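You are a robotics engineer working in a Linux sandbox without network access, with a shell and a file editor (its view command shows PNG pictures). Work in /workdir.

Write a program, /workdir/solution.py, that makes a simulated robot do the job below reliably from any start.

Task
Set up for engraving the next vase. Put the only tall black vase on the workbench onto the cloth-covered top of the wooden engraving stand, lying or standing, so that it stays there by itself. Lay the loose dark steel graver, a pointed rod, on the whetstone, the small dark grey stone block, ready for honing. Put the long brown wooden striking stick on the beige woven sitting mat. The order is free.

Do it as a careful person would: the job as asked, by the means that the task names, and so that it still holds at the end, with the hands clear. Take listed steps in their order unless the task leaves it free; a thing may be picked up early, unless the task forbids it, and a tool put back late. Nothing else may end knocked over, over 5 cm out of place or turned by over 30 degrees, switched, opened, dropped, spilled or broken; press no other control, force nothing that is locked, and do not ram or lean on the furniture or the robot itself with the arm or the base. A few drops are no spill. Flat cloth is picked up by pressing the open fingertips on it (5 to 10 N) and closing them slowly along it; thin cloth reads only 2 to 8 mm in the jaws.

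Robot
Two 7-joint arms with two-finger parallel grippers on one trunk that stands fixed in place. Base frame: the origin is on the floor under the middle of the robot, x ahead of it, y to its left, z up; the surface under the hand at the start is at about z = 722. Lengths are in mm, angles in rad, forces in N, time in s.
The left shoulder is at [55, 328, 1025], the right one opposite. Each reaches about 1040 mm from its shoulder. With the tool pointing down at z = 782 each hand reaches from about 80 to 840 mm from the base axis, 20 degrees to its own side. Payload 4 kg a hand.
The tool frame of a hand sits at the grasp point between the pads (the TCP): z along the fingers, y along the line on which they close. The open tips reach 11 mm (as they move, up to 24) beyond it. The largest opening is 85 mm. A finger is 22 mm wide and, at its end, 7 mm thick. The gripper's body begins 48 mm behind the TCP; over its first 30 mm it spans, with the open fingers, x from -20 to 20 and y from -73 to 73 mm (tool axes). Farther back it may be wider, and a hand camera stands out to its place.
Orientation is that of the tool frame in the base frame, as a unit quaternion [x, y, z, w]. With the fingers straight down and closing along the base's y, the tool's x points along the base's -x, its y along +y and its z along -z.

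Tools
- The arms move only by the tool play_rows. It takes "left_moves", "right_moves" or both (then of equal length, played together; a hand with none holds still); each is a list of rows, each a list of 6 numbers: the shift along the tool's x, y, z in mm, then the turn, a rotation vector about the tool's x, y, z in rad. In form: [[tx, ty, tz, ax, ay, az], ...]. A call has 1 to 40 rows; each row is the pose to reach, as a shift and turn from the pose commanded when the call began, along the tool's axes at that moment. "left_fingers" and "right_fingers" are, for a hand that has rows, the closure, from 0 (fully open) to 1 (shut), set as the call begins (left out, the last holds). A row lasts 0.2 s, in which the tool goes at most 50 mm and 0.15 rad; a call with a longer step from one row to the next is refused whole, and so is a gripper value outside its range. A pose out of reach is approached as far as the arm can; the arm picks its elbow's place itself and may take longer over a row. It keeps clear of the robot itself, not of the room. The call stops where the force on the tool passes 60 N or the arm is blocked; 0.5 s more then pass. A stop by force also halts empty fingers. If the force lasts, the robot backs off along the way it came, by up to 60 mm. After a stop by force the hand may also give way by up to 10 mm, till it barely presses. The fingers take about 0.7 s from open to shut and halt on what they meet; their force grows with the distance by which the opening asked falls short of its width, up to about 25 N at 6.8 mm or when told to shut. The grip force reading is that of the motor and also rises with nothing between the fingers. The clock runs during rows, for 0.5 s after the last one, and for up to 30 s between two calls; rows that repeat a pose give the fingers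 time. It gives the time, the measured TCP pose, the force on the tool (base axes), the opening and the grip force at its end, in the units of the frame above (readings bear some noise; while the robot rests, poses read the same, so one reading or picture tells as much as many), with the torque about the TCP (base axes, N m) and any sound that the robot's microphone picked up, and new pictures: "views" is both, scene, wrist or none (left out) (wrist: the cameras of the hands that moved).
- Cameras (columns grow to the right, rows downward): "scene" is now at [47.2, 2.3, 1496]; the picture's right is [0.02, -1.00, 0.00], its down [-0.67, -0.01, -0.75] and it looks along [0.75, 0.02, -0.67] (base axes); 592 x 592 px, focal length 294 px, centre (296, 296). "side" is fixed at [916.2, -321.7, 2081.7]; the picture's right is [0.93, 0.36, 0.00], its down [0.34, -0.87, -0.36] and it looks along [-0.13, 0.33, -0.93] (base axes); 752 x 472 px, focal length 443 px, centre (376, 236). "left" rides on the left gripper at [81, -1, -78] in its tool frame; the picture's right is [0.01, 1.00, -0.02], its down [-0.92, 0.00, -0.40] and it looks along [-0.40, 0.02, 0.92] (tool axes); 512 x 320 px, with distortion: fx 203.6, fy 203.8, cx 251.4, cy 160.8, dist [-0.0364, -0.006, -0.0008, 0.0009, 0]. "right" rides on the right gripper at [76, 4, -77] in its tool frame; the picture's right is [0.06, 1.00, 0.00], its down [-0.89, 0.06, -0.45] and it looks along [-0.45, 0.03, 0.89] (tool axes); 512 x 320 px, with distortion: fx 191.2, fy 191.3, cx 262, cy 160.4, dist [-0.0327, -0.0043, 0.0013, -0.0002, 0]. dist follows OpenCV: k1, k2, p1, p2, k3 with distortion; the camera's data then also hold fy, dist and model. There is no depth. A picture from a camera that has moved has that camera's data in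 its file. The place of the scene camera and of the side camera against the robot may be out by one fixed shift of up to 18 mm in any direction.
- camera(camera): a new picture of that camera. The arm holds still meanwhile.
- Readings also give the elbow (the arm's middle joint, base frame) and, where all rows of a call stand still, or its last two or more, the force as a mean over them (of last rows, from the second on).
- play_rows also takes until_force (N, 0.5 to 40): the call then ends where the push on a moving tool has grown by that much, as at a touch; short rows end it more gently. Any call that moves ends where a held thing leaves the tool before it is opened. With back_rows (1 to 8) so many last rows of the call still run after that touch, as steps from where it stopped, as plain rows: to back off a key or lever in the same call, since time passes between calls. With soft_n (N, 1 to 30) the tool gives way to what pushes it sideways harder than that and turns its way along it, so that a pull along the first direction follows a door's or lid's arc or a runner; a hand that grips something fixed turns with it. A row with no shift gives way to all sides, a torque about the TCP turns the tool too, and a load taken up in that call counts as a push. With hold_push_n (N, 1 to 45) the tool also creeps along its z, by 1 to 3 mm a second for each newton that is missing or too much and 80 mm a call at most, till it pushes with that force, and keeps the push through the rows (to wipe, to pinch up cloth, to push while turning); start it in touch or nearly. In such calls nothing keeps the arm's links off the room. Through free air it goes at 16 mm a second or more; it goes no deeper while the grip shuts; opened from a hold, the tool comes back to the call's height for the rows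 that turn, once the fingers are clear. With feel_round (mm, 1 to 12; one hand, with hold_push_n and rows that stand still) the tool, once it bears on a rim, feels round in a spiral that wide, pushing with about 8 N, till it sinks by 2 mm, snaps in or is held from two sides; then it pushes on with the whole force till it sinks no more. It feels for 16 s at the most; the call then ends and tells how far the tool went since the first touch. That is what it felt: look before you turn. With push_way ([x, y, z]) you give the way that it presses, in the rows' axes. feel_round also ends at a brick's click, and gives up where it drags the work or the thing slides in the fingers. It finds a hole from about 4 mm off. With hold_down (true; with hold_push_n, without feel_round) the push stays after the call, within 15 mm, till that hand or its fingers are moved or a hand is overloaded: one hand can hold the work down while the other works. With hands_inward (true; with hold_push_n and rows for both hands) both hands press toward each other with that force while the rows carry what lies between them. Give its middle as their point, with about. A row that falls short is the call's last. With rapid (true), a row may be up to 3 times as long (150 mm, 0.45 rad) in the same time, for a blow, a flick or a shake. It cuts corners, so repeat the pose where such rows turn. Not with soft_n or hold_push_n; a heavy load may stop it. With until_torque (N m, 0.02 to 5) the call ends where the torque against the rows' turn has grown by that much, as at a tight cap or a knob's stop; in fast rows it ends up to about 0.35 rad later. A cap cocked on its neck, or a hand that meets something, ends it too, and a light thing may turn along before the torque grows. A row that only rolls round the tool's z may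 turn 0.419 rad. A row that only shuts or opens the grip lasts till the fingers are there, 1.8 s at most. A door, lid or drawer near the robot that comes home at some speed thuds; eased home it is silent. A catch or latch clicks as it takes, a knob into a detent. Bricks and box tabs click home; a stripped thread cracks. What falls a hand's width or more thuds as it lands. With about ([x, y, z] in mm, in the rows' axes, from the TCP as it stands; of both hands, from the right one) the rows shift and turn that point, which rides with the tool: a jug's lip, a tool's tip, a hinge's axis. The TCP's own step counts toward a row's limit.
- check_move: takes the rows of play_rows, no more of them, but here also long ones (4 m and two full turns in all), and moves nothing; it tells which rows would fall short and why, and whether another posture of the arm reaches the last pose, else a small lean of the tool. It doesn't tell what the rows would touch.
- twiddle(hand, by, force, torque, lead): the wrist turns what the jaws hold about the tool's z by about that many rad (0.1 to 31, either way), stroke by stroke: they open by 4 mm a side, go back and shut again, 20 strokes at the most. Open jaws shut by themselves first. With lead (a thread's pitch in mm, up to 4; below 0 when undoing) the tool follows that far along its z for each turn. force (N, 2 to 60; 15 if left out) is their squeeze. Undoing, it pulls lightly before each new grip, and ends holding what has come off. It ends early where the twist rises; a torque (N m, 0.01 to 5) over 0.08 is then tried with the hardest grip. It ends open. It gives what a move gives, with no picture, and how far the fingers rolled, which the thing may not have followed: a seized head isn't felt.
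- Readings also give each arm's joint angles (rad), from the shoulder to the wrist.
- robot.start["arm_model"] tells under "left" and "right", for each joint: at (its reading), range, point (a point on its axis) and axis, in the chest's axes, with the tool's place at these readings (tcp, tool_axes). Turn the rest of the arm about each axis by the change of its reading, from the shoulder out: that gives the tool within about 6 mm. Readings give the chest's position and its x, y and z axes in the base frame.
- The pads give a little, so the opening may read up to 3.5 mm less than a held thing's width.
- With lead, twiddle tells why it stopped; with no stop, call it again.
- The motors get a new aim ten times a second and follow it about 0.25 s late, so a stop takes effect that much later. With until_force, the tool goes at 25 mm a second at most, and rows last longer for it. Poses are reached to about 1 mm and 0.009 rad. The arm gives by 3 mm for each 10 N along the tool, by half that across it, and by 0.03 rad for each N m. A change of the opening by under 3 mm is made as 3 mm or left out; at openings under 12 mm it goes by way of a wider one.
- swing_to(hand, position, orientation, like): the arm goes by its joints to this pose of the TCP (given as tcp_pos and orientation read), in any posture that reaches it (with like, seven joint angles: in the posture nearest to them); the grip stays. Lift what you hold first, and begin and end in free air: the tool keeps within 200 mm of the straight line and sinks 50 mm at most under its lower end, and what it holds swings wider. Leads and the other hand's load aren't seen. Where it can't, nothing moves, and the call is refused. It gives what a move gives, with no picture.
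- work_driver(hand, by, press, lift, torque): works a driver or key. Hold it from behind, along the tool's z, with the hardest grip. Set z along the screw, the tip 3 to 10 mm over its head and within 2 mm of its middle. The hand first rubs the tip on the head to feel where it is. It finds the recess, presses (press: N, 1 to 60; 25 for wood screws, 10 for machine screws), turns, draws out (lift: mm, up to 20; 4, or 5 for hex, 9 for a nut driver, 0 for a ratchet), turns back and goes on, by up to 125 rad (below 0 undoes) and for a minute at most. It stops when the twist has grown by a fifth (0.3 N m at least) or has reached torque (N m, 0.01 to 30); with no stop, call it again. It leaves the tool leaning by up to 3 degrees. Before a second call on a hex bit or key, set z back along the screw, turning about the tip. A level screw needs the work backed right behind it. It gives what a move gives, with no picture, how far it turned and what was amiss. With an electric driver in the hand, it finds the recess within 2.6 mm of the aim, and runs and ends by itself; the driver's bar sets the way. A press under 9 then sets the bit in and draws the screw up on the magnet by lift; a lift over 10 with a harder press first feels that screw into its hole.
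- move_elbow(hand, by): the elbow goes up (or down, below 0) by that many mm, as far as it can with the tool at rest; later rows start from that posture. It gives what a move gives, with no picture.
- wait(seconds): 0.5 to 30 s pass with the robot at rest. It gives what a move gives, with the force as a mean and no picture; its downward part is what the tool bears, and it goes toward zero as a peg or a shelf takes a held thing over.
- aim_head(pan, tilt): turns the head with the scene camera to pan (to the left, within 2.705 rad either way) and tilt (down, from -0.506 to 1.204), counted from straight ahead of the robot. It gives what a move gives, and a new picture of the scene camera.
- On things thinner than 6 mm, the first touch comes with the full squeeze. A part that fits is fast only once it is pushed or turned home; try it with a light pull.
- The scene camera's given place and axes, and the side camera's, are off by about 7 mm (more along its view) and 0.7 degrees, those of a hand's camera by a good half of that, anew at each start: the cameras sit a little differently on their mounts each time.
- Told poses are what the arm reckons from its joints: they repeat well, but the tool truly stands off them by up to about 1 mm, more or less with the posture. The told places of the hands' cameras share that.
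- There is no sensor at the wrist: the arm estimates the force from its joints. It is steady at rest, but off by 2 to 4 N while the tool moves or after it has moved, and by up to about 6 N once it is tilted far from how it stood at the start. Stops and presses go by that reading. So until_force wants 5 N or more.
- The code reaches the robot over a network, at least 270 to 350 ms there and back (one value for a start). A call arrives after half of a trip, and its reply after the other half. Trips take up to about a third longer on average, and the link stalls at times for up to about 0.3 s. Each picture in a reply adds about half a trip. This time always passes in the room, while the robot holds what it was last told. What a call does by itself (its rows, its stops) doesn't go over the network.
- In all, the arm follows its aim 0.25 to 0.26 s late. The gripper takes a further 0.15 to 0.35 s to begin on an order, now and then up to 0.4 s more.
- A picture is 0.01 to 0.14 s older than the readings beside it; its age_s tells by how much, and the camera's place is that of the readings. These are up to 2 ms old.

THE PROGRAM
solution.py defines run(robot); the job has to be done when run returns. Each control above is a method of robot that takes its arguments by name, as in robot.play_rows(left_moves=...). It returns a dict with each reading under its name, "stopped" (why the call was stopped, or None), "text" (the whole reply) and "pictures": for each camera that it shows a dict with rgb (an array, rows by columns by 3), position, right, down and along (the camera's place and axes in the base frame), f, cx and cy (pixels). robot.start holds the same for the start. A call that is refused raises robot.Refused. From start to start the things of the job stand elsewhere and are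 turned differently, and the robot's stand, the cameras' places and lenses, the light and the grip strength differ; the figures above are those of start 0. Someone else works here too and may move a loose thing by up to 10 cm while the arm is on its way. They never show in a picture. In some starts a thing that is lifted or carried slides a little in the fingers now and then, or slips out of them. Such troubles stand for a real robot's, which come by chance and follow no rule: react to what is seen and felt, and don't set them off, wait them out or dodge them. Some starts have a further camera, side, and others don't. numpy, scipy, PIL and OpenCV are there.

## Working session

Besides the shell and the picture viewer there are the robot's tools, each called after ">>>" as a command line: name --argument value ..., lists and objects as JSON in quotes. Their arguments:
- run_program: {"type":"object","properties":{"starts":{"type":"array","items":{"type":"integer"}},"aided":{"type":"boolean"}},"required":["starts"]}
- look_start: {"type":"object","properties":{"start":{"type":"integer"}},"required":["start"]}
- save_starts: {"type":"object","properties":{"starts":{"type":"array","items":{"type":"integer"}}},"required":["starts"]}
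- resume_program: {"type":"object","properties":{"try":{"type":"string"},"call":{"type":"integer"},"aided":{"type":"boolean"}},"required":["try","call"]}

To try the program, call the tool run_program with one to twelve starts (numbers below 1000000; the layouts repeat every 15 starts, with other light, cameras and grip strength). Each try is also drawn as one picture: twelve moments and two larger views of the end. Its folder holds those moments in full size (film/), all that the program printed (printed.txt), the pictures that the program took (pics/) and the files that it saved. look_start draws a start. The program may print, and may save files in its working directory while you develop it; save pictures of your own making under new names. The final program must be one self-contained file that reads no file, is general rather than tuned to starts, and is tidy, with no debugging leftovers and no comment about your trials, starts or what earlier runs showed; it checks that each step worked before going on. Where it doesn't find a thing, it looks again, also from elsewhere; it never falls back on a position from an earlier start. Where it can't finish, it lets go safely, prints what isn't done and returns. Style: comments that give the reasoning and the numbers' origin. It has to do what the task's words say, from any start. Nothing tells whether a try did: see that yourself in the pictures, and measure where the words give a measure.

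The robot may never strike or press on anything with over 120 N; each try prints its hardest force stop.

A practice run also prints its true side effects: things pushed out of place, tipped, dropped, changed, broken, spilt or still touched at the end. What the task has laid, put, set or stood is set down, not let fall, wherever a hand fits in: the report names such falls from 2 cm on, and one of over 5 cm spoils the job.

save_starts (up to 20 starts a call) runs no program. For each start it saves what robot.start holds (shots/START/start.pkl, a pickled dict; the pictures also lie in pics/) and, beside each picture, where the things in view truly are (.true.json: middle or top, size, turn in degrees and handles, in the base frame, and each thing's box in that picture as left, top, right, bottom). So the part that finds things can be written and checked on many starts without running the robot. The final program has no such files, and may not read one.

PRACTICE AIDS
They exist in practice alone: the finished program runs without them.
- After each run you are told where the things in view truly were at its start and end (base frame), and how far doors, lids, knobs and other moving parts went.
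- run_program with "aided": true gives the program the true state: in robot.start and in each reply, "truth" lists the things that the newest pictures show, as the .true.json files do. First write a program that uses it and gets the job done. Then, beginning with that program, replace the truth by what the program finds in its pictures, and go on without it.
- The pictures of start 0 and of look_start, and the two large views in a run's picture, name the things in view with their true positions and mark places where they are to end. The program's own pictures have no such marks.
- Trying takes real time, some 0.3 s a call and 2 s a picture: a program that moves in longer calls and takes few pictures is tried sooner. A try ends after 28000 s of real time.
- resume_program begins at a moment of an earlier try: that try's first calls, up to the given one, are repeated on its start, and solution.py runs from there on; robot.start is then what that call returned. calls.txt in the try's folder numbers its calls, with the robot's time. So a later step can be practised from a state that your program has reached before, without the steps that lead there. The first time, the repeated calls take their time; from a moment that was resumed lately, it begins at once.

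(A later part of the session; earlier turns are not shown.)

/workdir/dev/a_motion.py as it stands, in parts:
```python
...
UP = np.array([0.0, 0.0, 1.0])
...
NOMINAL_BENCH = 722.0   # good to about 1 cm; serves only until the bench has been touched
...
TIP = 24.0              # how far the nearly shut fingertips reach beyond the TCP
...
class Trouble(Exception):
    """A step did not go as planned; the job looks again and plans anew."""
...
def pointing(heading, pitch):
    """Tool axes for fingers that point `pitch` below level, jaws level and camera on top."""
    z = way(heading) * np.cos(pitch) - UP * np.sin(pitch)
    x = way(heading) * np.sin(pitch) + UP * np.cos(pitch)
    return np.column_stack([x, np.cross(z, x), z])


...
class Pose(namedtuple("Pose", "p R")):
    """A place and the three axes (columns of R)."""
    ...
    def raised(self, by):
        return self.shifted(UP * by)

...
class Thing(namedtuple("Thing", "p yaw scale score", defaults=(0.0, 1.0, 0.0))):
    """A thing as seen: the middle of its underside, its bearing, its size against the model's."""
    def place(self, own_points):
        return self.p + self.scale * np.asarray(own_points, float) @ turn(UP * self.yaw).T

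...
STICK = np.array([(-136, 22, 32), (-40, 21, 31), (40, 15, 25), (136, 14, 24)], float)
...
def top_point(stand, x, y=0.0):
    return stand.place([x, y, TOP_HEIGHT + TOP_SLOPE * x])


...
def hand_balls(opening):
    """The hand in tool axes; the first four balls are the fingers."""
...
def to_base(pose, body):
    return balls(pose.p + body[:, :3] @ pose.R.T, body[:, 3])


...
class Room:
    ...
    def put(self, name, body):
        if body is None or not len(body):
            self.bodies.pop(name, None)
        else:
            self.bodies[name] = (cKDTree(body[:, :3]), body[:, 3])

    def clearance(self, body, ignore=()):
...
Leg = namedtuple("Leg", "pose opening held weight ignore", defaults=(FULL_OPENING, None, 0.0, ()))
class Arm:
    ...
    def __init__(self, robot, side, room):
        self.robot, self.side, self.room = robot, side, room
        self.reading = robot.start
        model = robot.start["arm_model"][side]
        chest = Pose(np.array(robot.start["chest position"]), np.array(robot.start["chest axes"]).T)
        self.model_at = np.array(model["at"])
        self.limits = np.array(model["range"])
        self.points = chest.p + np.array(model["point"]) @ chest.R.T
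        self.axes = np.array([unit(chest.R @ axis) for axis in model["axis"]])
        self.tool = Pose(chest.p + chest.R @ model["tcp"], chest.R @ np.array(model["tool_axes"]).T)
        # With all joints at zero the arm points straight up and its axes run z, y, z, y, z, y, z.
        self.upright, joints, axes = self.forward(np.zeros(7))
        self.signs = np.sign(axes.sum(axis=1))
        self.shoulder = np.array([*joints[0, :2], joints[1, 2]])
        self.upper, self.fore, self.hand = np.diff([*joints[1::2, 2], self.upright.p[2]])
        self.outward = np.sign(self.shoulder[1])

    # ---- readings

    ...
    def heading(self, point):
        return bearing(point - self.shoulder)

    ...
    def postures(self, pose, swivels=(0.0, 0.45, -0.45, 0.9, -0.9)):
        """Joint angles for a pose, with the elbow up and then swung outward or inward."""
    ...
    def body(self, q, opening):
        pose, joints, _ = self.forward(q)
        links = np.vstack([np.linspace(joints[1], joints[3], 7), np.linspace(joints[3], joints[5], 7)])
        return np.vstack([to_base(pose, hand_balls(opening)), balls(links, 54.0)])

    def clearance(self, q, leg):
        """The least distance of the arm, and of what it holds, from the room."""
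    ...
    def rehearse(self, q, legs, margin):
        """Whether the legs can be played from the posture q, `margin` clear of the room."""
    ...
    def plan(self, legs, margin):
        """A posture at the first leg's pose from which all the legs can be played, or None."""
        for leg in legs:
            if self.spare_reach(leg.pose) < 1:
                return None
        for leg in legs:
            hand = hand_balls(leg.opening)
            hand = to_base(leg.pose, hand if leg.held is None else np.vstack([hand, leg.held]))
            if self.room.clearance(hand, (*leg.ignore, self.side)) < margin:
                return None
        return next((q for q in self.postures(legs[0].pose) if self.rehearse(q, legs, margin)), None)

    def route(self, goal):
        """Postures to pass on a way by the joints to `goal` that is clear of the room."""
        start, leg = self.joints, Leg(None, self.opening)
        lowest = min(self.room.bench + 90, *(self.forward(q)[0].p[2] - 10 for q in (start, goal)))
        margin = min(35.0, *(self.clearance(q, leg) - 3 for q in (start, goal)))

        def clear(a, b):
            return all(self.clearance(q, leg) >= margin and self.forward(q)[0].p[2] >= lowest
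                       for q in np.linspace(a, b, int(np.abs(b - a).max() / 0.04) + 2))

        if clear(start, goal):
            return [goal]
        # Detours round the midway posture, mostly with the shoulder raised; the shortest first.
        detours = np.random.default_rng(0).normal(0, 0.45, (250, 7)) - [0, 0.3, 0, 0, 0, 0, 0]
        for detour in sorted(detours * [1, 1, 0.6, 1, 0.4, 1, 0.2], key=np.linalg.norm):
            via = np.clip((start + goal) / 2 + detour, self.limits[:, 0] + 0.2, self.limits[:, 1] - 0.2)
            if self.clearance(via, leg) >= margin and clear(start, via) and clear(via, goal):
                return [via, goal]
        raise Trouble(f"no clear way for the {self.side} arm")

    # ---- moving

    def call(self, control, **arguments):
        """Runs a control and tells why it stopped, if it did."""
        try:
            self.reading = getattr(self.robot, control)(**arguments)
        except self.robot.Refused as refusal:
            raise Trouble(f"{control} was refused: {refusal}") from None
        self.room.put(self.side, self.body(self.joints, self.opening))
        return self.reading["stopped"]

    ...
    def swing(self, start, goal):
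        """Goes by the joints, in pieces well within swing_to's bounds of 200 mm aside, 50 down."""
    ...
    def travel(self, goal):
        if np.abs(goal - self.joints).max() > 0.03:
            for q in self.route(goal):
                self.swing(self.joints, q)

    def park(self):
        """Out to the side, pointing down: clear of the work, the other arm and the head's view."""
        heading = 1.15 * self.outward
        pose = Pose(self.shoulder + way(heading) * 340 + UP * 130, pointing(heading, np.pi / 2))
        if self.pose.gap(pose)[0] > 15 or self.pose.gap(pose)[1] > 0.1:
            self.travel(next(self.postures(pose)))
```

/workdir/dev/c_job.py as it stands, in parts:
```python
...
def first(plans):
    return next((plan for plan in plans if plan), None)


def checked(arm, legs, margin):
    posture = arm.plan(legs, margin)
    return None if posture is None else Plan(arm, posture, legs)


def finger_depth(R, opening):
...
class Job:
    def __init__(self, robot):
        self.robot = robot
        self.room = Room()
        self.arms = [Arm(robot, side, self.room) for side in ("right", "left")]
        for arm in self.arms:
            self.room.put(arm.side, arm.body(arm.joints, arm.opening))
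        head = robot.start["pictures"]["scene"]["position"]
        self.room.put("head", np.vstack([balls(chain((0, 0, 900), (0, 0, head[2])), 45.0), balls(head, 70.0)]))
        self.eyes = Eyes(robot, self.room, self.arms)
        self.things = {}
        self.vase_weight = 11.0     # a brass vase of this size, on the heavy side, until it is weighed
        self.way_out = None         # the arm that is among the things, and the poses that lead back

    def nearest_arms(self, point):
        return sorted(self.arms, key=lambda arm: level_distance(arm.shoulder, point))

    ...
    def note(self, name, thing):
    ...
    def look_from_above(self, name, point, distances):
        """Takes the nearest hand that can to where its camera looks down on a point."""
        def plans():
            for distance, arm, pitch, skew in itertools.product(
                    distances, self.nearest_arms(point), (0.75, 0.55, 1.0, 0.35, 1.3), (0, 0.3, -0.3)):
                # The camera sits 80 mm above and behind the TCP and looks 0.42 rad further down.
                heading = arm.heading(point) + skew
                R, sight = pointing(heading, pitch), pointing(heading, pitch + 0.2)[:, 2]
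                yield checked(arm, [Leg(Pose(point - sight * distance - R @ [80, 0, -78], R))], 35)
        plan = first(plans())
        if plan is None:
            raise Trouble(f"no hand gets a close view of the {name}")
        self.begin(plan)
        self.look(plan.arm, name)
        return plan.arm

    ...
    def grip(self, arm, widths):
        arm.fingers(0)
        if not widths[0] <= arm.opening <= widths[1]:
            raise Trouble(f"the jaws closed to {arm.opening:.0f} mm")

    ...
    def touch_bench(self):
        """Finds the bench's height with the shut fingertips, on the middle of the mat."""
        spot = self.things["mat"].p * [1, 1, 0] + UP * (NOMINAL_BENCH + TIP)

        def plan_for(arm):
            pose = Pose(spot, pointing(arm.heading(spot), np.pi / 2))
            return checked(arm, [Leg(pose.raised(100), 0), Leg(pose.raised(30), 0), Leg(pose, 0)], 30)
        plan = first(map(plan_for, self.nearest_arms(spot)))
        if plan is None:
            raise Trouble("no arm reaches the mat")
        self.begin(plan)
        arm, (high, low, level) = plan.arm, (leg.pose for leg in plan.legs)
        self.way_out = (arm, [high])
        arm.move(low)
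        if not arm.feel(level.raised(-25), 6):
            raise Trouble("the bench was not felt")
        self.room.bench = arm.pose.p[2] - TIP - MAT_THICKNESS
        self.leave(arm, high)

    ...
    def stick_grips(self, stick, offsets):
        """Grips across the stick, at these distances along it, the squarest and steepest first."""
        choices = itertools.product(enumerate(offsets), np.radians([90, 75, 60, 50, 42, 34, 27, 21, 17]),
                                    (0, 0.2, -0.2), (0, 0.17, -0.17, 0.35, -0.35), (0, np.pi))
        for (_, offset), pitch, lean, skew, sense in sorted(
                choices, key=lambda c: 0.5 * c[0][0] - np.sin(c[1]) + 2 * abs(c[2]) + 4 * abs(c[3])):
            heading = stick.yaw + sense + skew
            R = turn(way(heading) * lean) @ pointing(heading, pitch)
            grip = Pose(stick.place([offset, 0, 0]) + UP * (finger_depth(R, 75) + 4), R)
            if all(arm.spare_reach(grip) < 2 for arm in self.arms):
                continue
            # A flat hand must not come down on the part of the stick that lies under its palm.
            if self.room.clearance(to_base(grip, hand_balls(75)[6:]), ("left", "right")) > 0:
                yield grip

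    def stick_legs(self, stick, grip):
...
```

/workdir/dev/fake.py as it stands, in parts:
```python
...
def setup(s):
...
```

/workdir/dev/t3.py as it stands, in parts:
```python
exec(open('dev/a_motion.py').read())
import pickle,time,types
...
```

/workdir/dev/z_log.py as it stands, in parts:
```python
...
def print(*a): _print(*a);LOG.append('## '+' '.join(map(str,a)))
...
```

```bash
cd /workdir && cat dev/b_stub.py dev/z_log.py dev/fake.py dev/cam.py dev/summ.py
```

```text
class Eyes:
    def __init__(s,robot,room,arms): s.robot,s.room,s.arms=robot,room,arms
    def view(s,camera,held=None):
        rep=s.robot.camera(camera=camera)
        v=dict(camera=camera,pic=rep['pictures'][camera],held=held,truth=dict(TRUTH),bench=s.room.bench,asked=[],arms={a.side:(tuple(a.pose),a.joints,a.opening,a.body(a.joints,a.opening)) for a in s.arms})
        SHOTS.append(v);return v
    def find(s,name,view,things,near=None):
        view['asked'].append(name)
        return true_thing(name,TRUTH)


import pickle,time,traceback
TRUTH={};SHOTS=[];LOG=[]
def true_thing(name,T):
    if name=='stand':
        t=T['stand top'];return Thing(np.array(t['top'])-UP*338,np.radians(t['yaw']+90))
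    if name=='mat':
        c=np.array(T['sitting mat']['own_corners']);d=c[2]-c[1]+c[3]-c[0]
        return Thing(np.r_[T['sitting mat']['centre'][:2],c[0,2]-2],bearing(c[3]-c[2])-np.pi/2+0.008)
    t=T[{'vase':'plain vase','stick':'striking stick','graver':'graver','stone':'whetstone'}[name]];c=np.array(t['centre'])
    if name=='vase':
        if c[2]>1150: return Thing(c-turn(-TOP_SLOPE*way(np.radians(T['stand top']['yaw']+180)))@UP*202)
        return Thing(c-UP*202)
    return Thing(np.r_[c[:2],t['foot_top_z'][0]],np.radians(t['yaw'])+(np.pi if name=='stick' else 0),t['size'][0]/{'stick':272,'graver':125,'stone':96}[name])
class Spy:
    def __init__(s,r):
        s.r=r;s.start=r.start;s.Refused=r.Refused;s.n=0;s.take(r.start)
    def take(s,rep):
        for t in rep.get('truth') or []:
            k='stand top' if 'top' in t else t['name']
            o=TRUTH.get(k)
            if o and k in('plain vase','striking stick','graver','whetstone','sitting mat') and np.linalg.norm(np.subtract(o['centre'],t['centre']))>3: LOG.append(f"   truth {k} {t['centre']} yaw {t.get('yaw')} tilt {t.get('tilt')}")
            TRUTH[k]=t
    def __getattr__(s,n):
        def f(**k):
            rep=getattr(s.r,n)(**k);s.n+=1
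            h=k.get('hand') or ('left' if 'left_moves' in k else 'right' if 'right_moves' in k else None)
            if h: LOG.append(f"{s.n} t={rep['t']} {n} {h} {({a:b for a,b in k.items() if a.endswith('fingers') or a in('until_force','hold_push_n')})} p={rep[h+'_tcp_pos']} F={rep[h+'_ft_force']} w={rep[h+'_gripper_width']} q={rep[h+'_joint angles']} {rep['stopped'] or ''} {[l for l in rep['text'].splitlines() if 'sound' in l or 'heard' in l or 'short' in l] or ''}")
            else: LOG.append(f"{s.n} {n} {k}")
            s.take(rep);return rep
        return f
_run=run;_print=print
def print(*a): _print(*a);LOG.append('## '+' '.join(map(str,a)))
def run(robot):
    t=time.process_time()
    try: _run(Spy(robot))
    except Exception: print(traceback.format_exc())
    print('cpu %.0f'%(time.process_time()-t))
    pickle.dump(SHOTS,open('shots.pkl','wb'));open('log.txt','w').write('\n'.join(LOG)+'\n')
# offline planner test with truth
import sys,pickle,time,types,json
sys.path.insert(0,'/workdir/dev')
from summ import truth
for f in ('a_motion','b_stub','c_job','z_log'): exec(open(f'/workdir/dev/{f}.py').read())
np.set_printoptions(precision=2,suppress=True,linewidth=200)
def setup(s):
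    st=pickle.load(open(f'/workdir/shots/{s}/start.pkl','rb'));J=Job(types.SimpleNamespace(start=st))
    T={('stand top' if 'top' in t else t['name']):t for t in truth(s)}
    J.room.bench=T['graver']['foot_top_z'][0]
    for n in ('stand','mat','vase','stick','stone','graver'): J.note(n,true_thing(n,T))
    for a in J.arms:
        h=1.15*a.outward;pose=Pose(a.shoulder+way(h)*340+UP*130,pointing(h,np.pi/2));q=next(a.postures(pose));a.route(q)
        a.reading=dict(st);a.reading[a.side+'_joint angles']=q;J.room.put(a.side,a.body(q,85))
    return J
def desc(p):
    if not p: return 'NONE'
    g=p.legs[1].pose
    try: n=len(p.arm.route(p.posture))
    except Trouble: n='NOROUTE'
    return f"{p.arm.side} n{len(p.legs)} pitch {np.degrees(np.arcsin(-g.R[2,2])):.0f} end {p.legs[-2].pose.p.round()} route {n}"
if __name__=='__main__':
  for s in range(15):
    J=setup(s);o=[]
    for name,pl in(('vase',J.plan_vase),('stick',J.plan_stick),('graver',J.plan_graver)):
        t=time.time();p=pl(J.things[name]);o.append(f'{name}: {desc(p)} {time.time()-t:.1f}s')
        if name=='vase': J.note('vase',Thing(top_point(J.things['stand'],-65,50)))
    print(s,' | '.join(o))
import numpy as np,cv2
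def project(p,X):
    D=np.asarray(X,float)-p['position']; z=D@p['along']; z=np.where(z>1,z,np.nan); x=D@p['right']/z; y=D@p['down']/z
    if 'dist' in p:
        k1,k2,p1,p2,k3=p['dist']; r=x*x+y*y; g=1+k1*r+k2*r*r+k3*r**3
        x,y=x*g+2*p1*x*y+p2*(r+2*x*x),y*g+p1*(r+2*y*y)+2*p2*x*y
    return np.nan_to_num(np.stack([p['f']*x+p['cx'],p.get('fy',p['f'])*y+p['cy']],-1),nan=-1)
def warp(p,O,A,B,na,nb):
    a,b=np.meshgrid(np.arange(na),np.arange(nb))
    uv=project(p,O+a[...,None]*np.array(A)+b[...,None]*np.array(B)).astype(np.float32)
    return cv2.remap(np.ascontiguousarray(p['rgb'][...,::-1]),uv[...,0],uv[...,1],cv2.INTER_CUBIC)
import pickle,json,glob,sys,os
import numpy as np
def truth(s):
    out={}
    for f in sorted(glob.glob(f'/workdir/shots/{s}/pics/*.true.json')):
        for t in json.load(open(f))['things']:
            key=(t['name'],tuple(t.get('centre',t.get('top'))))
            out[key]=t
    return list(out.values())
if __name__=='__main__':
  ss=sorted(int(x) for x in os.listdir('/workdir/shots'))
  for nm in ['plain vase','engraving stand','graver','whetstone','striking stick','sitting mat']:
    print(nm)
    for s in ss:
        for t in truth(s):
            if t['name']==nm: print(' ',s,t.get('centre',t.get('top')),t.get('size'),t.get('yaw'),t.get('tilt'),t.get('foot_top_z'),t.get('corners',''))
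  for s in ss:
    d=pickle.load(open(f'/workdir/shots/{s}/start.pkl','rb'))
    print(s,d['left_tcp_pos'],d['right_tcp_pos'],d['left_orientation'],d['head pan, tilt'],d['chest position'],list(d['pictures']),d['pictures']['scene']['f'],d['pictures']['scene']['rgb'].shape,d['pictures']['left']['f'],d['pictures']['left']['rgb'].shape, sorted(set(t['name'] for t in truth(s)) - {'plain vase','engraving stand','graver','whetstone','striking stick','sitting mat'}))
```

View /workdir/start0/pics/000_scene.png

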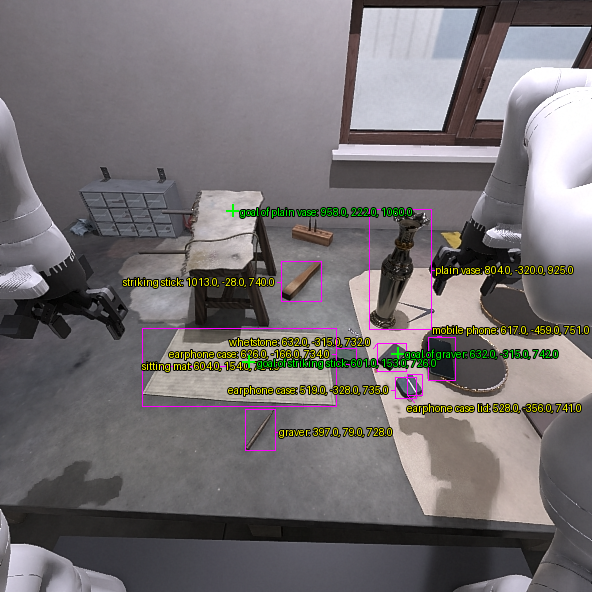

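View /workdir/start0/pics/000_side.png

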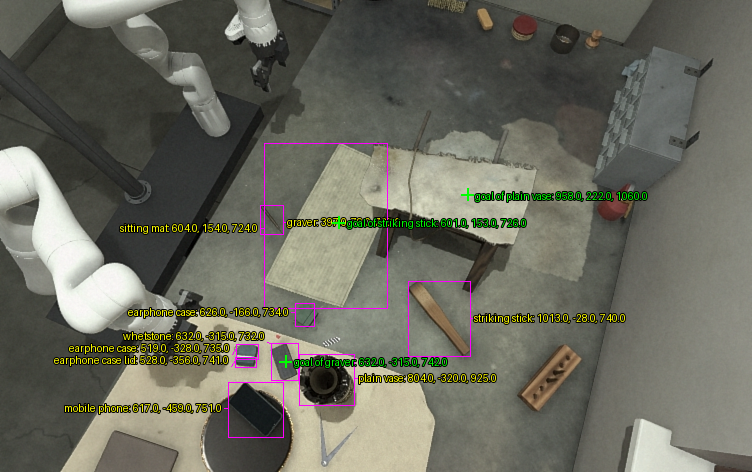

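```bash
cd /workdir && python3 - <<'EOF'
import re
p='dev/a_motion.py';s=open(p).read()
s=s.replace('''        return next((q for q in self.postures(legs[0].pose) if self.rehearse(q, legs, margin)), None)
''','''        return next((q for q in self.postures(legs[0].pose)
                     if self.rehearse(q, legs, margin) and self.route(q)), None)
''')
s=s.replace('''that is clear of the room."""
        start, leg''','''that is clear of the room; or None."""
        start, leg''')
s=s.replace('''        raise Trouble(f"no clear way for the {self.side} arm")

    # ---- moving''','''        return None

    # ---- moving''')
s=s.replace('''        self.room.put(self.side, self.body(self.joints, self.opening))
        return self.reading["stopped"]''','''        return self.reading["stopped"]''')
s=s.replace('''        if np.abs(goal - self.joints).max() > 0.03:
            for q in self.route(goal):
                self.swing(self.joints, q)
''','''        if np.abs(goal - self.joints).max() < 0.03:
            return
        route = self.route(goal)
        if route is None:
            raise Trouble(f"no clear way for the {self.side} arm")
        for q in route:
            self.swing(self.joints, q)
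''')
s=s.replace('''            self.travel(next(self.postures(pose)))
''','''            self.travel(next(self.postures(pose)))
        self.mark()

    def mark(self):
        """Enters the arm in the room. Only one works at a time, so a resting arm's entry holds."""
        self.room.put(self.side, self.body(self.joints, self.opening))
''')
s=s.replace('''        self.outward = np.sign(self.shoulder[1])
''','''        self.outward = np.sign(self.shoulder[1])
        self.mark()
''')
open(p,'w').write(s)
p='dev/c_job.py';s=open(p).read()
s=s.replace('''        for arm in self.arms:
            self.room.put(arm.side, arm.body(arm.joints, arm.opening))
''','')
s=s.replace('''            if self.room.clearance(to_base(grip, hand_balls(75)[6:]), ("left", "right")) > 0:
                yield grip
''','''            x, y, z = ((back - grip.p) @ R).T
            if not ((z < -45) & (x > -23) | (z < -78) & (np.hypot(x, y) < 42)).any():
                yield grip
''')
s=s.replace('''        choices = itertools.product(enumerate(offsets)''','''        xs = np.linspace(*STICK[[0, -1], 0], 55)
        back = stick.place(np.column_stack([xs, 0 * xs, np.interp(xs, STICK[:, 0], STICK[:, 2])]))
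        choices = itertools.product(enumerate(offsets)''')
open(p,'w').write(s)
EOF
python3 dev/fake.py
```

```text
0 vase: right n6 pitch -0 end [ 647.  -31. 1075.] route 1 0.4s | stick: left n7 pitch 26 end [600. 196. 758.] route 2 2.8s | graver: right n6 pitch 90 end [ 632. -315.  766.] route 1 0.1s
1 vase: right n6 pitch -0 end [ 678.  -92. 1081.] route 1 0.3s | stick: right n7 pitch 41 end [627.  57. 768.] route 1 0.1s | graver: right n6 pitch 90 end [ 690. -398.  773.] route 1 0.0s
2 vase: right n6 pitch -0 end [ 634.    0. 1066.] route 1 0.5s | stick: left n7 pitch 26 end [586. 248. 749.] route 2 5.0s | graver: right n6 pitch 90 end [ 431. -316.  758.] route 1 0.1s
3 vase: right n6 pitch -0 end [ 665.  -39. 1080.] route 1 0.2s | stick: right n7 pitch 33 end [617. 118. 765.] route 1 0.1s | graver: right n6 pitch 90 end [ 665. -273.  772.] route 1 0.1s
4 vase: right n6 pitch -0 end [ 659.  -52. 1063.] route 1 0.4s | stick: right n6 pitch 21 end [ 778. -144.  733.] route 1 0.3s | graver: right n6 pitch 90 end [ 659. -364.  755.] route 1 0.1s
5 vase: right n6 pitch -0 end [ 887.  -65. 1405.] route 1 0.3s | stick: right n7 pitch 26 end [ 628. -202.  759.] route 1 0.1s | graver: right n6 pitch 90 end [ 706. -617.  766.] route 1 0.0s
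6 vase: right n6 pitch -0 end [ 697.   31. 1065.] route 1 0.2s | stick: right n6 pitch 17 end [788. -89. 734.] route 1 0.3s | graver: right n6 pitch 90 end [ 717. -237.  755.] route 1 0.0s
7 vase: right n6 pitch -0 end [ 707.   44. 1080.] route 1 0.2s | stick: right n7 pitch 26 end [635. 246. 763.] route 1 0.1s | graver: right n6 pitch 90 end [ 707. -248.  771.] route 1 0.1s
8 vase: right n6 pitch -0 end [ 672.  120. 1074.] route 1 0.2s | stick: left n7 pitch 41 end [621. 278. 761.] route 2 1.1s | graver: right n6 pitch 90 end [ 673. -108.  766.] route 1 0.1s
9 vase: right n6 pitch -0 end [ 665.  218. 1082.] route 1 0.5s | stick: left n7 pitch 26 end [589. 418. 765.] route 2 3.6s | graver: right n6 pitch 90 end [724. -71. 774.] route 1 0.1s
10 vase: right n6 pitch -0 end [ 662.  101. 1067.] route 1 0.3s | stick: right n6 pitch 21 end [785.   1. 737.] route 1 0.2s | graver: right n6 pitch 90 end [ 681. -140.  757.] route 1 0.1s
11 vase: right n6 pitch -0 end [ 667.  -27. 1074.] route 1 0.2s | stick: right n5 pitch 35 end [855. -48. 767.] route 1 0.3s | graver: right n6 pitch 90 end [ 638. -299.  765.] route 1 0.1s
12 vase: right n6 pitch -0 end [ 874.  -64. 1395.] route 1 0.1s | stick: right n6 pitch 33 end [ 867. -393.  748.] route 1 0.3s | graver: right n6 pitch 90 end [ 428. -575.  756.] route 1 0.1s
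13 vase: right n6 pitch -0 end [ 675.   91. 1079.] route 1 0.2s | stick: left n7 pitch 50 end [608. 243. 758.] route 2 1.1s | graver: right n6 pitch 90 end [ 700. -207.  769.] route 1 0.1s
14 vase: right n6 pitch -0 end [ 675.  -98. 1079.] route 1 0.4s | stick: right n5 pitch 16 end [ 906. -101.  768.] route 1 0.3s | graver: right n6 pitch 90 end [ 660. -330.  769.] route 1 0.1s
```

```bash
cd /workdir && cat > dev/mk.sh <<'EOF'
#!/bin/bash
# mk.sh aided|log|final
cd /workdir
case $1 in
 aided) cat dev/a_motion.py dev/b_stub.py dev/c_job.py dev/z_log.py > solution.py;;
 log) cat dev/a_motion.py dev/b_vision.py dev/c_job.py dev/z_log.py dev/z_eyes.py > solution.py;;
 final) cat dev/a_motion.py dev/b_vision.py dev/c_job.py > solution.py;;
esac
python3 -m py_compile solution.py && wc -l solution.py
EOF
chmod +x dev/mk.sh && dev/mk.sh aided
```

```text
978 solution.py
```

>>> run_program --starts '[1,5,0]' --aided true

```text
start 1: the program ran to its end; ended at 18 s after 3 calls; force stops 0; side effects: none; picture: runs/006_start1/film.png
truly, at the start (base frame, mm): plain vase middle [827.0, -388.0, 931.0], turned -59.0 degrees; engraving stand top [996.0, 149.0, 1066.0], turned -93.0 degrees; graver middle [506.0, -191.0, 734.0], turned -7.0 degrees; whetstone middle [690.0, -398.0, 739.0], turned 77.0 degrees; striking stick middle [964.0, -125.0, 743.0], turned 131.0 degrees; sitting mat middle [641.0, 92.0, 730.0], its own corners [[532.0, 375.0, 730.0], [495.0, -179.0, 730.0], [757.0, -169.0, 730.0], [784.0, 342.0, 730.0]], 100% lying open; earphone case middle [542.0, -388.0, 741.0], turned -165.0 degrees; earphone case lid middle [550.0, -416.0, 747.0], turned to 27.9 degrees (shut 0.0, open 100.0); earphone case lid middle [643.0, -249.0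, 741.0], turned to -0.0 degrees (shut 0.0, open 100.0); earphone case middle [626.0, -228.0, 740.0], turned -143.0 degrees; mobile phone middle [636.0, -521.0, 758.0], turned -18.0 degrees
truly, at the end (base frame, mm): plain vase middle [827.0, -388.0, 931.0], turned -59.0 degrees; engraving stand top [996.0, 149.0, 1066.0], turned -93.0 degrees; graver middle [506.0, -191.0, 734.0], turned -7.0 degrees; whetstone middle [690.0, -398.0, 739.0], turned 77.0 degrees; striking stick middle [964.0, -125.0, 743.0], turned 131.0 degrees; sitting mat middle [641.0, 92.0, 730.0], its own corners [[532.0, 375.0, 730.0], [495.0, -179.0, 730.0], [757.0, -169.0, 730.0], [784.0, 342.0, 730.0]], 100% lying open
truly, parts that move: earphone case lid turns from 0 (shut) to 100 (open) degrees: 27.9 at the start, 27.9 to 27.9 on the way, 27.9 at the end; earphone case lid turns from 0 (shut) to 100 (open) degrees: -0 at the start, -0 to -0 on the way, -0 at the end
Traceback (most recent call last):
  File "solution.py", line 975, in run
    try: _run(Spy(robot))
         ~~~~^^^^^^^^^^^^
  File "solution.py", line 938, in run
    Job(robot).run()
    ~~~~~~~~~~~~~~^^
  File "solution.py", line 923, in run
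    self.touch_bench()
    ~~~~~~~~~~~~~~~~^^
  File "solution.py", line 664, in touch_bench
    raise Trouble("no arm reaches the mat")
<run_path>.Trouble: no arm reaches the mat

cpu 0

start 5: the program ran to its end; ended at 15 s after 3 calls; force stops 0; side effects: none; picture: runs/006_start5/film.png
truly, at the start (base frame, mm): plain vase middle [825.0, -655.0, 926.0], turned -58.0 degrees; engraving stand top [989.0, -117.0, 1061.0], turned -92.0 degrees; graver middle [467.0, -517.0, 729.0], turned -91.0 degrees; whetstone middle [706.0, -617.0, 733.0], turned -85.0 degrees; striking stick middle [1023.0, -443.0, 740.0], turned -21.0 degrees; sitting mat middle [634.0, -177.0, 725.0], its own corners [[523.0, 105.0, 725.0], [491.0, -450.0, 725.0], [753.0, -437.0, 725.0], [776.0, 75.0, 725.0]], 100% lying open
truly, at the end (base frame, mm): plain vase middle [825.0, -655.0, 926.0], turned -58.0 degrees; engraving stand top [989.0, -117.0, 1061.0], turned -92.0 degrees; graver middle [467.0, -517.0, 729.0], turned -91.0 degrees; whetstone middle [706.0, -617.0, 733.0], turned -85.0 degrees; striking stick middle [1023.0, -443.0, 740.0], turned -21.0 degrees; sitting mat middle [634.0, -177.0, 725.0], its own corners [[523.0, 105.0, 725.0], [491.0, -450.0, 725.0], [753.0, -437.0, 725.0], [776.0, 75.0, 725.0]], 100% lying open
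Traceback (most recent call last):
  File "solution.py", line 975, in run
    try: _run(Spy(robot))
         ~~~~^^^^^^^^^^^^
  File "solution.py", line 938, in run
    Job(robot).run()
    ~~~~~~~~~~~~~~^^
  File "solution.py", line 923, in run
    self.touch_bench()
    ~~~~~~~~~~~~~~~~^^
  File "solution.py", line 664, in touch_bench
    raise Trouble("no arm reaches the mat")
<run_path>.Trouble: no arm reaches the mat

cpu 0

start 0: the program ran to its end; ended at 18 s after 3 calls; force stops 0; side effects: none; picture: runs/006_start0/film.png
truly, at the start (base frame, mm): plain vase middle [804.0, -320.0, 925.0], turned -57.0 degrees; engraving stand top [958.0, 222.0, 1060.0], turned -91.0 degrees; graver middle [397.0, 79.0, 728.0], turned -30.0 degrees; whetstone middle [632.0, -315.0, 732.0], turned -45.0 degrees; striking stick middle [1013.0, -28.0, 740.0], turned 148.0 degrees; sitting mat middle [604.0, 154.0, 724.0], its own corners [[487.0, 434.0, 724.0], [466.0, -121.0, 724.0], [727.0, -103.0, 724.0], [740.0, 409.0, 724.0]], 100% lying open; earphone case lid middle [528.0, -356.0, 741.0], turned to 27.9 degrees (shut 0.0, open 100.0); earphone case middle [519.0, -328.0, 735.0], turned -163.0 degrees; mobile phone middle [617.0, -459.0, 751.0], turned -17.0 degrees; earphone case middle [626.0, -166.0, 734.0], turned -102.0 degrees
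truly, at the end (base frame, mm): plain vase middle [804.0, -320.0, 925.0], turned -57.0 degrees; engraving stand top [958.0, 222.0, 1060.0], turned -91.0 degrees; graver middle [397.0, 79.0, 728.0], turned -30.0 degrees; whetstone middle [632.0, -315.0, 732.0], turned -45.0 degrees; striking stick middle [1013.0, -28.0, 740.0], turned 148.0 degrees; sitting mat middle [604.0, 154.0, 724.0], its own corners [[487.0, 434.0, 724.0], [466.0, -121.0, 724.0], [727.0, -103.0, 724.0], [740.0, 409.0, 724.0]], 100% lying open
truly, parts that move: earphone case lid turns from 0 (shut) to 100 (open) degrees: 27.9 at the start, 27.9 to 27.9 on the way, 27.9 at the end
Traceback (most recent call last):
  File "solution.py", line 975, in run
    try: _run(Spy(robot))
         ~~~~^^^^^^^^^^^^
  File "solution.py", line 938, in run
    Job(robot).run()
    ~~~~~~~~~~~~~~^^
  File "solution.py", line 923, in run
    self.touch_bench()
    ~~~~~~~~~~~~~~~~^^
  File "solution.py", line 664, in touch_bench
    raise Trouble("no arm reaches the mat")
<run_path>.Trouble: no arm reaches the mat

cpu 0
```

```bash
cd /workdir && python3 - <<'EOF'
p='dev/c_job.py';s=open(p).read()
old=s[s.index('        """Finds the bench\'s height'):s.index('        if plan is None:\n            raise Trouble("no arm reaches the mat")')]
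new='''        """Finds the bench's height with the shut fingertips, on the near half of the mat."""
        def plans():
            for x, y in itertools.product((-50, -80), (0, 80, -80)):
                spot = self.things["mat"].place([x, y, 0]) * [1, 1, 0] + UP * (NOMINAL_BENCH + TIP)
                for arm in self.nearest_arms(spot):
                    pose = Pose(spot, pointing(arm.heading(spot), np.pi / 2))
                    yield checked(arm, [Leg(pose.raised(100), 0), Leg(pose.raised(30), 0), Leg(pose, 0)], 25)
        plan = first(plans())
'''
s=s.replace(old,new)
open(p,'w').write(s)
EOF
cat > dev/t4.py <<'EOF'
exec(open('/workdir/dev/fake.py').read().split("if __name__")[0])
for s in range(15):
    J=setup(s)
    def b(plan): raise Trouble(f'{plan.arm.side} {plan.legs[0].pose.p.round()} {plan.legs[0].pose.R[:,2]}')
    J.begin=b
    o=[]
    for f in (J.touch_bench,lambda:J.look_from_above("stand", top_point(J.things["stand"], -50), (330, 400)),lambda:J.look_from_above("stick", J.things['stick'].p, (330, 420, 520))):
        try: f()
        except Trouble as t: o.append(str(t))
        if len(o)==2: J.note('vase',Thing(top_point(J.things['stand'],-65,50)))
    print(s,o)
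EOF
python3 dev/t4.py; dev/mk.sh aided
```

```text
0 ['right [554. 155. 846.] [ 0.  0. -1.]', 'left [ 720.  247. 1214.] [ 0.73 -0.09 -0.68]', 'right [832. -85. 879.] [ 0.7   0.22 -0.68]']
1 ['left [587.  14. 846.] [ 0. -0. -1.]', 'left [ 760.  189. 1220.] [ 0.72 -0.14 -0.68]', 'right [ 779. -167.  885.] [ 0.71  0.16 -0.68]']
2 ['right [540. 186. 846.] [ 0.  0. -1.]', 'left [ 705.  271. 1205.] [ 0.73 -0.07 -0.68]', 'right [ 848. -130.  870.] [ 0.71  0.18 -0.68]']
3 ['right [572. 145. 846.] [ 0.  0. -1.]', 'left [ 737.  238. 1219.] [ 0.73 -0.1  -0.68]', 'right [ 826. -134.  884.] [ 0.71  0.18 -0.68]']
4 ['left [563.  52. 846.] [ 0. -0. -1.]', 'left [ 731.  231. 1202.] [ 0.72 -0.11 -0.68]', 'right [ 937. -103.  867.] [ 0.71  0.18 -0.68]']
5 ['right [ 581. -255.  846.] [ 0.  0. -1.]', 'right [ 755. -160. 1215.] [ 0.71  0.17 -0.68]', 'right [ 835. -421.  880.] [ 0.73 -0.09 -0.68]']
6 ['left [593. 124. 846.] [ 0. -0. -1.]', 'left [ 742.  313. 1204.] [ 0.73 -0.02 -0.68]', 'left [928.  16. 869.] [ 0.73  0.01 -0.68]']
7 ['left [602. 135. 846.] [ 0. -0. -1.]', 'left [ 747.  327. 1219.] [ 0.73 -0.   -0.68]', 'right [798. -77. 884.] [ 0.69  0.24 -0.68]']
8 ['left [576. 303. 846.] [ 0. -0. -1.]', 'left [ 740.  366. 1213.] [ 0.73  0.04 -0.68]', 'left [834. 151. 878.] [ 0.71 -0.16 -0.68]']
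9 ['left [547. 388. 846.] [ 0.  0. -1.]', 'left [ 703.  466. 1221.] [ 0.72  0.15 -0.68]', 'left [847. 237. 886.] [ 0.71  0.18 -0.68]']
10 ['left [558. 195. 846.] [ 0. -0. -1.]', 'left [ 705.  369. 1206.] [ 0.73  0.04 -0.68]', 'left [848. 100. 871.] [ 0.73  0.06 -0.68]']
11 ['right [580. 159. 846.] [ 0.  0. -1.]', 'left [ 748.  241. 1213.] [ 0.73 -0.09 -0.68]', 'right [ 834. -141.  878.] [ 0.71  0.17 -0.68]']
12 ['right [ 562. -245.  846.] [ 0.  0. -1.]', 'right [ 740. -161. 1205.] [ 0.71  0.18 -0.68]', 'right [ 839. -390.  870.] [ 0.73 -0.06 -0.68]']
13 ['left [552. 341. 846.] [ 0.  0. -1.]', 'left [ 714.  364. 1219.] [ 0.73  0.04 -0.68]', 'left [716.  86. 884.] [ 0.73  0.02 -0.68]']
14 ['right [594.  93. 846.] [ 0.  0. -1.]', 'left [ 767.  177. 1218.] [ 0.72 -0.16 -0.68]', 'right [ 898. -195.  883.] [ 0.72  0.12 -0.68]']
979 solution.py
```

>>> run_program --starts '[1,5,0]' --aided true

```text
start 1: the program ran to its end; ended at 199 s after 73 calls; force stops 0; side effects: striker is still touched; picture: runs/007_start1/film.png
truly, at the start (base frame, mm): plain vase middle [827.0, -388.0, 931.0], turned -59.0 degrees; engraving stand top [996.0, 149.0, 1066.0], turned -93.0 degrees; graver middle [506.0, -191.0, 734.0], turned -7.0 degrees; whetstone middle [690.0, -398.0, 739.0], turned 77.0 degrees; striking stick middle [964.0, -125.0, 743.0], turned 131.0 degrees; sitting mat middle [641.0, 92.0, 730.0], its own corners [[532.0, 375.0, 730.0], [495.0, -179.0, 730.0], [757.0, -169.0, 730.0], [784.0, 342.0, 730.0]], 100% lying open; earphone case middle [542.0, -388.0, 741.0], turned -165.0 degrees; earphone case lid middle [550.0, -416.0, 747.0], turned to 27.9 degrees (shut 0.0, open 100.0); earphone case lid middle [643.0, -249.0,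 741.0], turned to -0.0 degrees (shut 0.0, open 100.0); earphone case middle [626.0, -228.0, 740.0], turned -143.0 degrees; mobile phone middle [636.0, -521.0, 758.0], turned -18.0 degrees
truly, at the end (base frame, mm): plain vase middle [912.0, 203.0, 1263.0], turned -8.0 degrees; engraving stand top [996.0, 149.0, 1066.0], turned -93.0 degrees; graver middle [506.0, -191.0, 734.0], turned -7.0 degrees; whetstone middle [690.0, -398.0, 739.0], turned 77.0 degrees; striking stick middle [954.0, -126.0, 751.0], turned 134.0 degrees; sitting mat middle [641.0, 92.0, 730.0], its own corners [[532.0, 374.0, 730.0], [495.0, -179.0, 730.0], [757.0, -169.0, 730.0], [784.0, 342.0, 730.0]], 100% lying open; foil scrap middle [762.0, -275.0, 730.0], its own corners [[776.0, -253.0, 730.0], [738.0, -286.0, 731.0], [748.0, -298.0, 729.0], [787.0, -265.0, 729.0]], 100% lying open; holding cord middle [881.0, 165.0, 911.0]; earphone case lid middle [643.0, -249.0, 741.0], turned to -0.0 degrees (shut 0.0, open 100.0); earphone case middle [626.0, -228.0, 740.0], turned -143.0 degrees; engraving stand middle [936.0, 209.0, 904.0], turned -93.0 degrees; fringed cloth middle [930.0, 157.0, 1060.0], its own corners [[709.0, 240.0, 1018.0], [730.0, 75.0, 1032.0], [1136.0, 48.0, 1081.0], [1144.0, 291.0, 1078.0]], 100% lying open; dividers middle [891.0, -529.0, 731.0], turned 66.0 degrees; dividers leg middle [853.0, -550.0, 733.0], turned to 52.0 degrees (shut 2.0, open 80.0)
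truly, parts that move: earphone case lid turns from 0 (shut) to 100 (open) degrees: 27.9 at the start, 27.9 to 27.9 on the way, 27.9 at the end; earphone case lid turns from 0 (shut) to 100 (open) degrees: -0 at the start, -0 to -0 on the way, -0 at the end; dividers leg turns from 2 (shut) to 80 (open) degrees: 52 at the start, 52 to 52 on the way, 52 at the end; earphone case lid turns from 0 (shut) to 100 (open) degrees: 27.9 at the start, 27.9 to 27.9 on the way, 27.9 at the end; earphone case lid turns from 0 (shut) to 100 (open) degrees: -0 at the start, -0 to 27.9 on the way, -0 at the end
weight 8.6 44.4
weight 8.8 44.1
stick plan right 7
TROUBLE the right arm stopped: stopped in row 3 (right hand): the arm was blocked; the commanded pose is now the measured one
cpu 2

start 5: the program ran to its end; ended at 129 s after 48 calls; force stops 0; side effects: striker is still touched; picture: runs/007_start5/film.png
truly, at the start (base frame, mm): plain vase middle [825.0, -655.0, 926.0], turned -58.0 degrees; engraving stand top [989.0, -117.0, 1061.0], turned -92.0 degrees; graver middle [467.0, -517.0, 729.0], turned -91.0 degrees; whetstone middle [706.0, -617.0, 733.0], turned -85.0 degrees; striking stick middle [1023.0, -443.0, 740.0], turned -21.0 degrees; sitting mat middle [634.0, -177.0, 725.0], its own corners [[523.0, 105.0, 725.0], [491.0, -450.0, 725.0], [753.0, -437.0, 725.0], [776.0, 75.0, 725.0]], 100% lying open
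truly, at the end (base frame, mm): plain vase middle [897.0, -70.0, 1257.0], turned -19.0 degrees; engraving stand top [989.0, -117.0, 1061.0], turned -92.0 degrees; graver middle [467.0, -517.0, 729.0], turned -91.0 degrees; whetstone middle [706.0, -617.0, 733.0], turned -85.0 degrees; striking stick middle [1026.0, -444.0, 740.0], turned -21.0 degrees; sitting mat middle [634.0, -177.0, 725.0], its own corners [[523.0, 105.0, 725.0], [491.0, -450.0, 725.0], [753.0, -437.0, 725.0], [776.0, 75.0, 725.0]], 100% lying open; foil scrap middle [759.0, -543.0, 724.0], its own corners [[773.0, -521.0, 725.0], [735.0, -554.0, 725.0], [745.0, -566.0, 723.0], [784.0, -533.0, 724.0]], 100% lying open; earphone case lid middle [691.0, -502.0, 736.0], turned to -0.0 degrees (shut 0.0, open 100.0); spare graver middle [1391.0, -302.0, 791.0], turned 134.0 degrees; graver block middle [1397.0, -316.0, 748.0], turned -66.0 degrees; spare graver middle [1403.0, -330.0, 791.0], turned 134.0 degrees; earphone case middle [663.0, -499.0, 735.0], turned -98.0 degrees; dividers middle [890.0, -796.0, 726.0], turned 67.0 degrees; engraving stand middle [929.0, -58.0, 899.0], turned -92.0 degrees; holding cord middle [871.0, -105.0, 909.0]; dividers leg middle [849.0, -819.0, 728.0], turned to 52.0 degrees (shut 2.0, open 80.0)
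truly, parts that move: earphone case lid turns from 0 (shut) to 100 (open) degrees: 27.9 at the start, 27.9 to 27.9 on the way, 27.9 at the end; earphone case lid turns from 0 (shut) to 100 (open) degrees: -0 at the start, -0 to -0 on the way, -0 at the end; earphone case lid turns from 0 (shut) to 100 (open) degrees: 27.9 at the start, -0 to 27.9 on the way, -0 at the end; dividers leg turns from 2 (shut) to 80 (open) degrees: 52 at the start, 52 to 52 on the way, 52 at the end
weight 11.5 44.8
stick plan right 7
TROUBLE the hand met something on its way in
cpu 1

start 0: the program ran to its end; ended at 220 s after 76 calls; force stops 0; side effects: striker is still touched; picture: runs/007_start0/film.png
truly, at the start (base frame, mm): plain vase middle [804.0, -320.0, 925.0], turned -57.0 degrees; engraving stand top [958.0, 222.0, 1060.0], turned -91.0 degrees; graver middle [397.0, 79.0, 728.0], turned -30.0 degrees; whetstone middle [632.0, -315.0, 732.0], turned -45.0 degrees; striking stick middle [1013.0, -28.0, 740.0], turned 148.0 degrees; sitting mat middle [604.0, 154.0, 724.0], its own corners [[487.0, 434.0, 724.0], [466.0, -121.0, 724.0], [727.0, -103.0, 724.0], [740.0, 409.0, 724.0]], 100% lying open; earphone case lid middle [528.0, -356.0, 741.0], turned to 27.9 degrees (shut 0.0, open 100.0); earphone case middle [519.0, -328.0, 735.0], turned -163.0 degrees; mobile phone middle [617.0, -459.0, 751.0], turned -17.0 degrees; earphone case middle [626.0, -166.0, 734.0], turned -102.0 degrees
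truly, at the end (base frame, mm): plain vase middle [868.0, 271.0, 1257.0], turned -4.0 degrees; engraving stand top [958.0, 222.0, 1060.0], turned -91.0 degrees; graver middle [397.0, 79.0, 728.0], turned -30.0 degrees; whetstone middle [632.0, -315.0, 732.0], turned -45.0 degrees; striking stick middle [1013.0, -7.0, 743.0], turned 168.0 degrees; sitting mat middle [604.0, 154.0, 724.0], its own corners [[487.0, 434.0, 724.0], [466.0, -120.0, 724.0], [727.0, -103.0, 724.0], [740.0, 409.0, 724.0]], 100% lying open; holding cord middle [841.0, 233.0, 906.0]; engraving stand middle [896.0, 280.0, 898.0], turned -91.0 degrees; foil scrap middle [736.0, -209.0, 724.0], its own corners [[749.0, -187.0, 724.0], [712.0, -220.0, 725.0], [722.0, -232.0, 723.0], [760.0, -198.0, 723.0]], 100% lying open; earphone case lid middle [654.0, -172.0, 735.0], turned to -0.0 degrees (shut 0.0, open 100.0); fringed cloth middle [891.0, 228.0, 1054.0], its own corners [[667.0, 305.0, 1012.0], [693.0, 140.0, 1026.0], [1100.0, 125.0, 1075.0], [1101.0, 368.0, 1072.0]], 100% lying open; earphone case middle [626.0, -166.0, 734.0], turned -102.0 degrees; spare graver middle [1353.0, -88.0, 790.0], turned 85.0 degrees; graver block middle [1360.0, -74.0, 747.0], turned -114.0 degrees; spare graver middle [1366.0, -60.0, 790.0], turned 85.0 degrees
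truly, parts that move: earphone case lid turns from 0 (shut) to 100 (open) degrees: 27.9 at the start, -0 to 27.9 on the way, -0 at the end; dividers leg turns from 2 (shut) to 80 (open) degrees: 52 at the start, 52 to 52 on the way, 52 at the end; earphone case lid turns from 0 (shut) to 100 (open) degrees: 27.9 at the start, 27.9 to 27.9 on the way, 27.9 at the end; earphone case lid turns from 0 (shut) to 100 (open) degrees: -0 at the start, -0 to -0 on the way, -0 at the end
weight 8.700000000000001 44.8
weight 9.4 44.0
stick plan left 7
TROUBLE the left arm stopped: stopped in row 3 (left hand): the arm was blocked; the commanded pose is now the measured one
cpu 7
```

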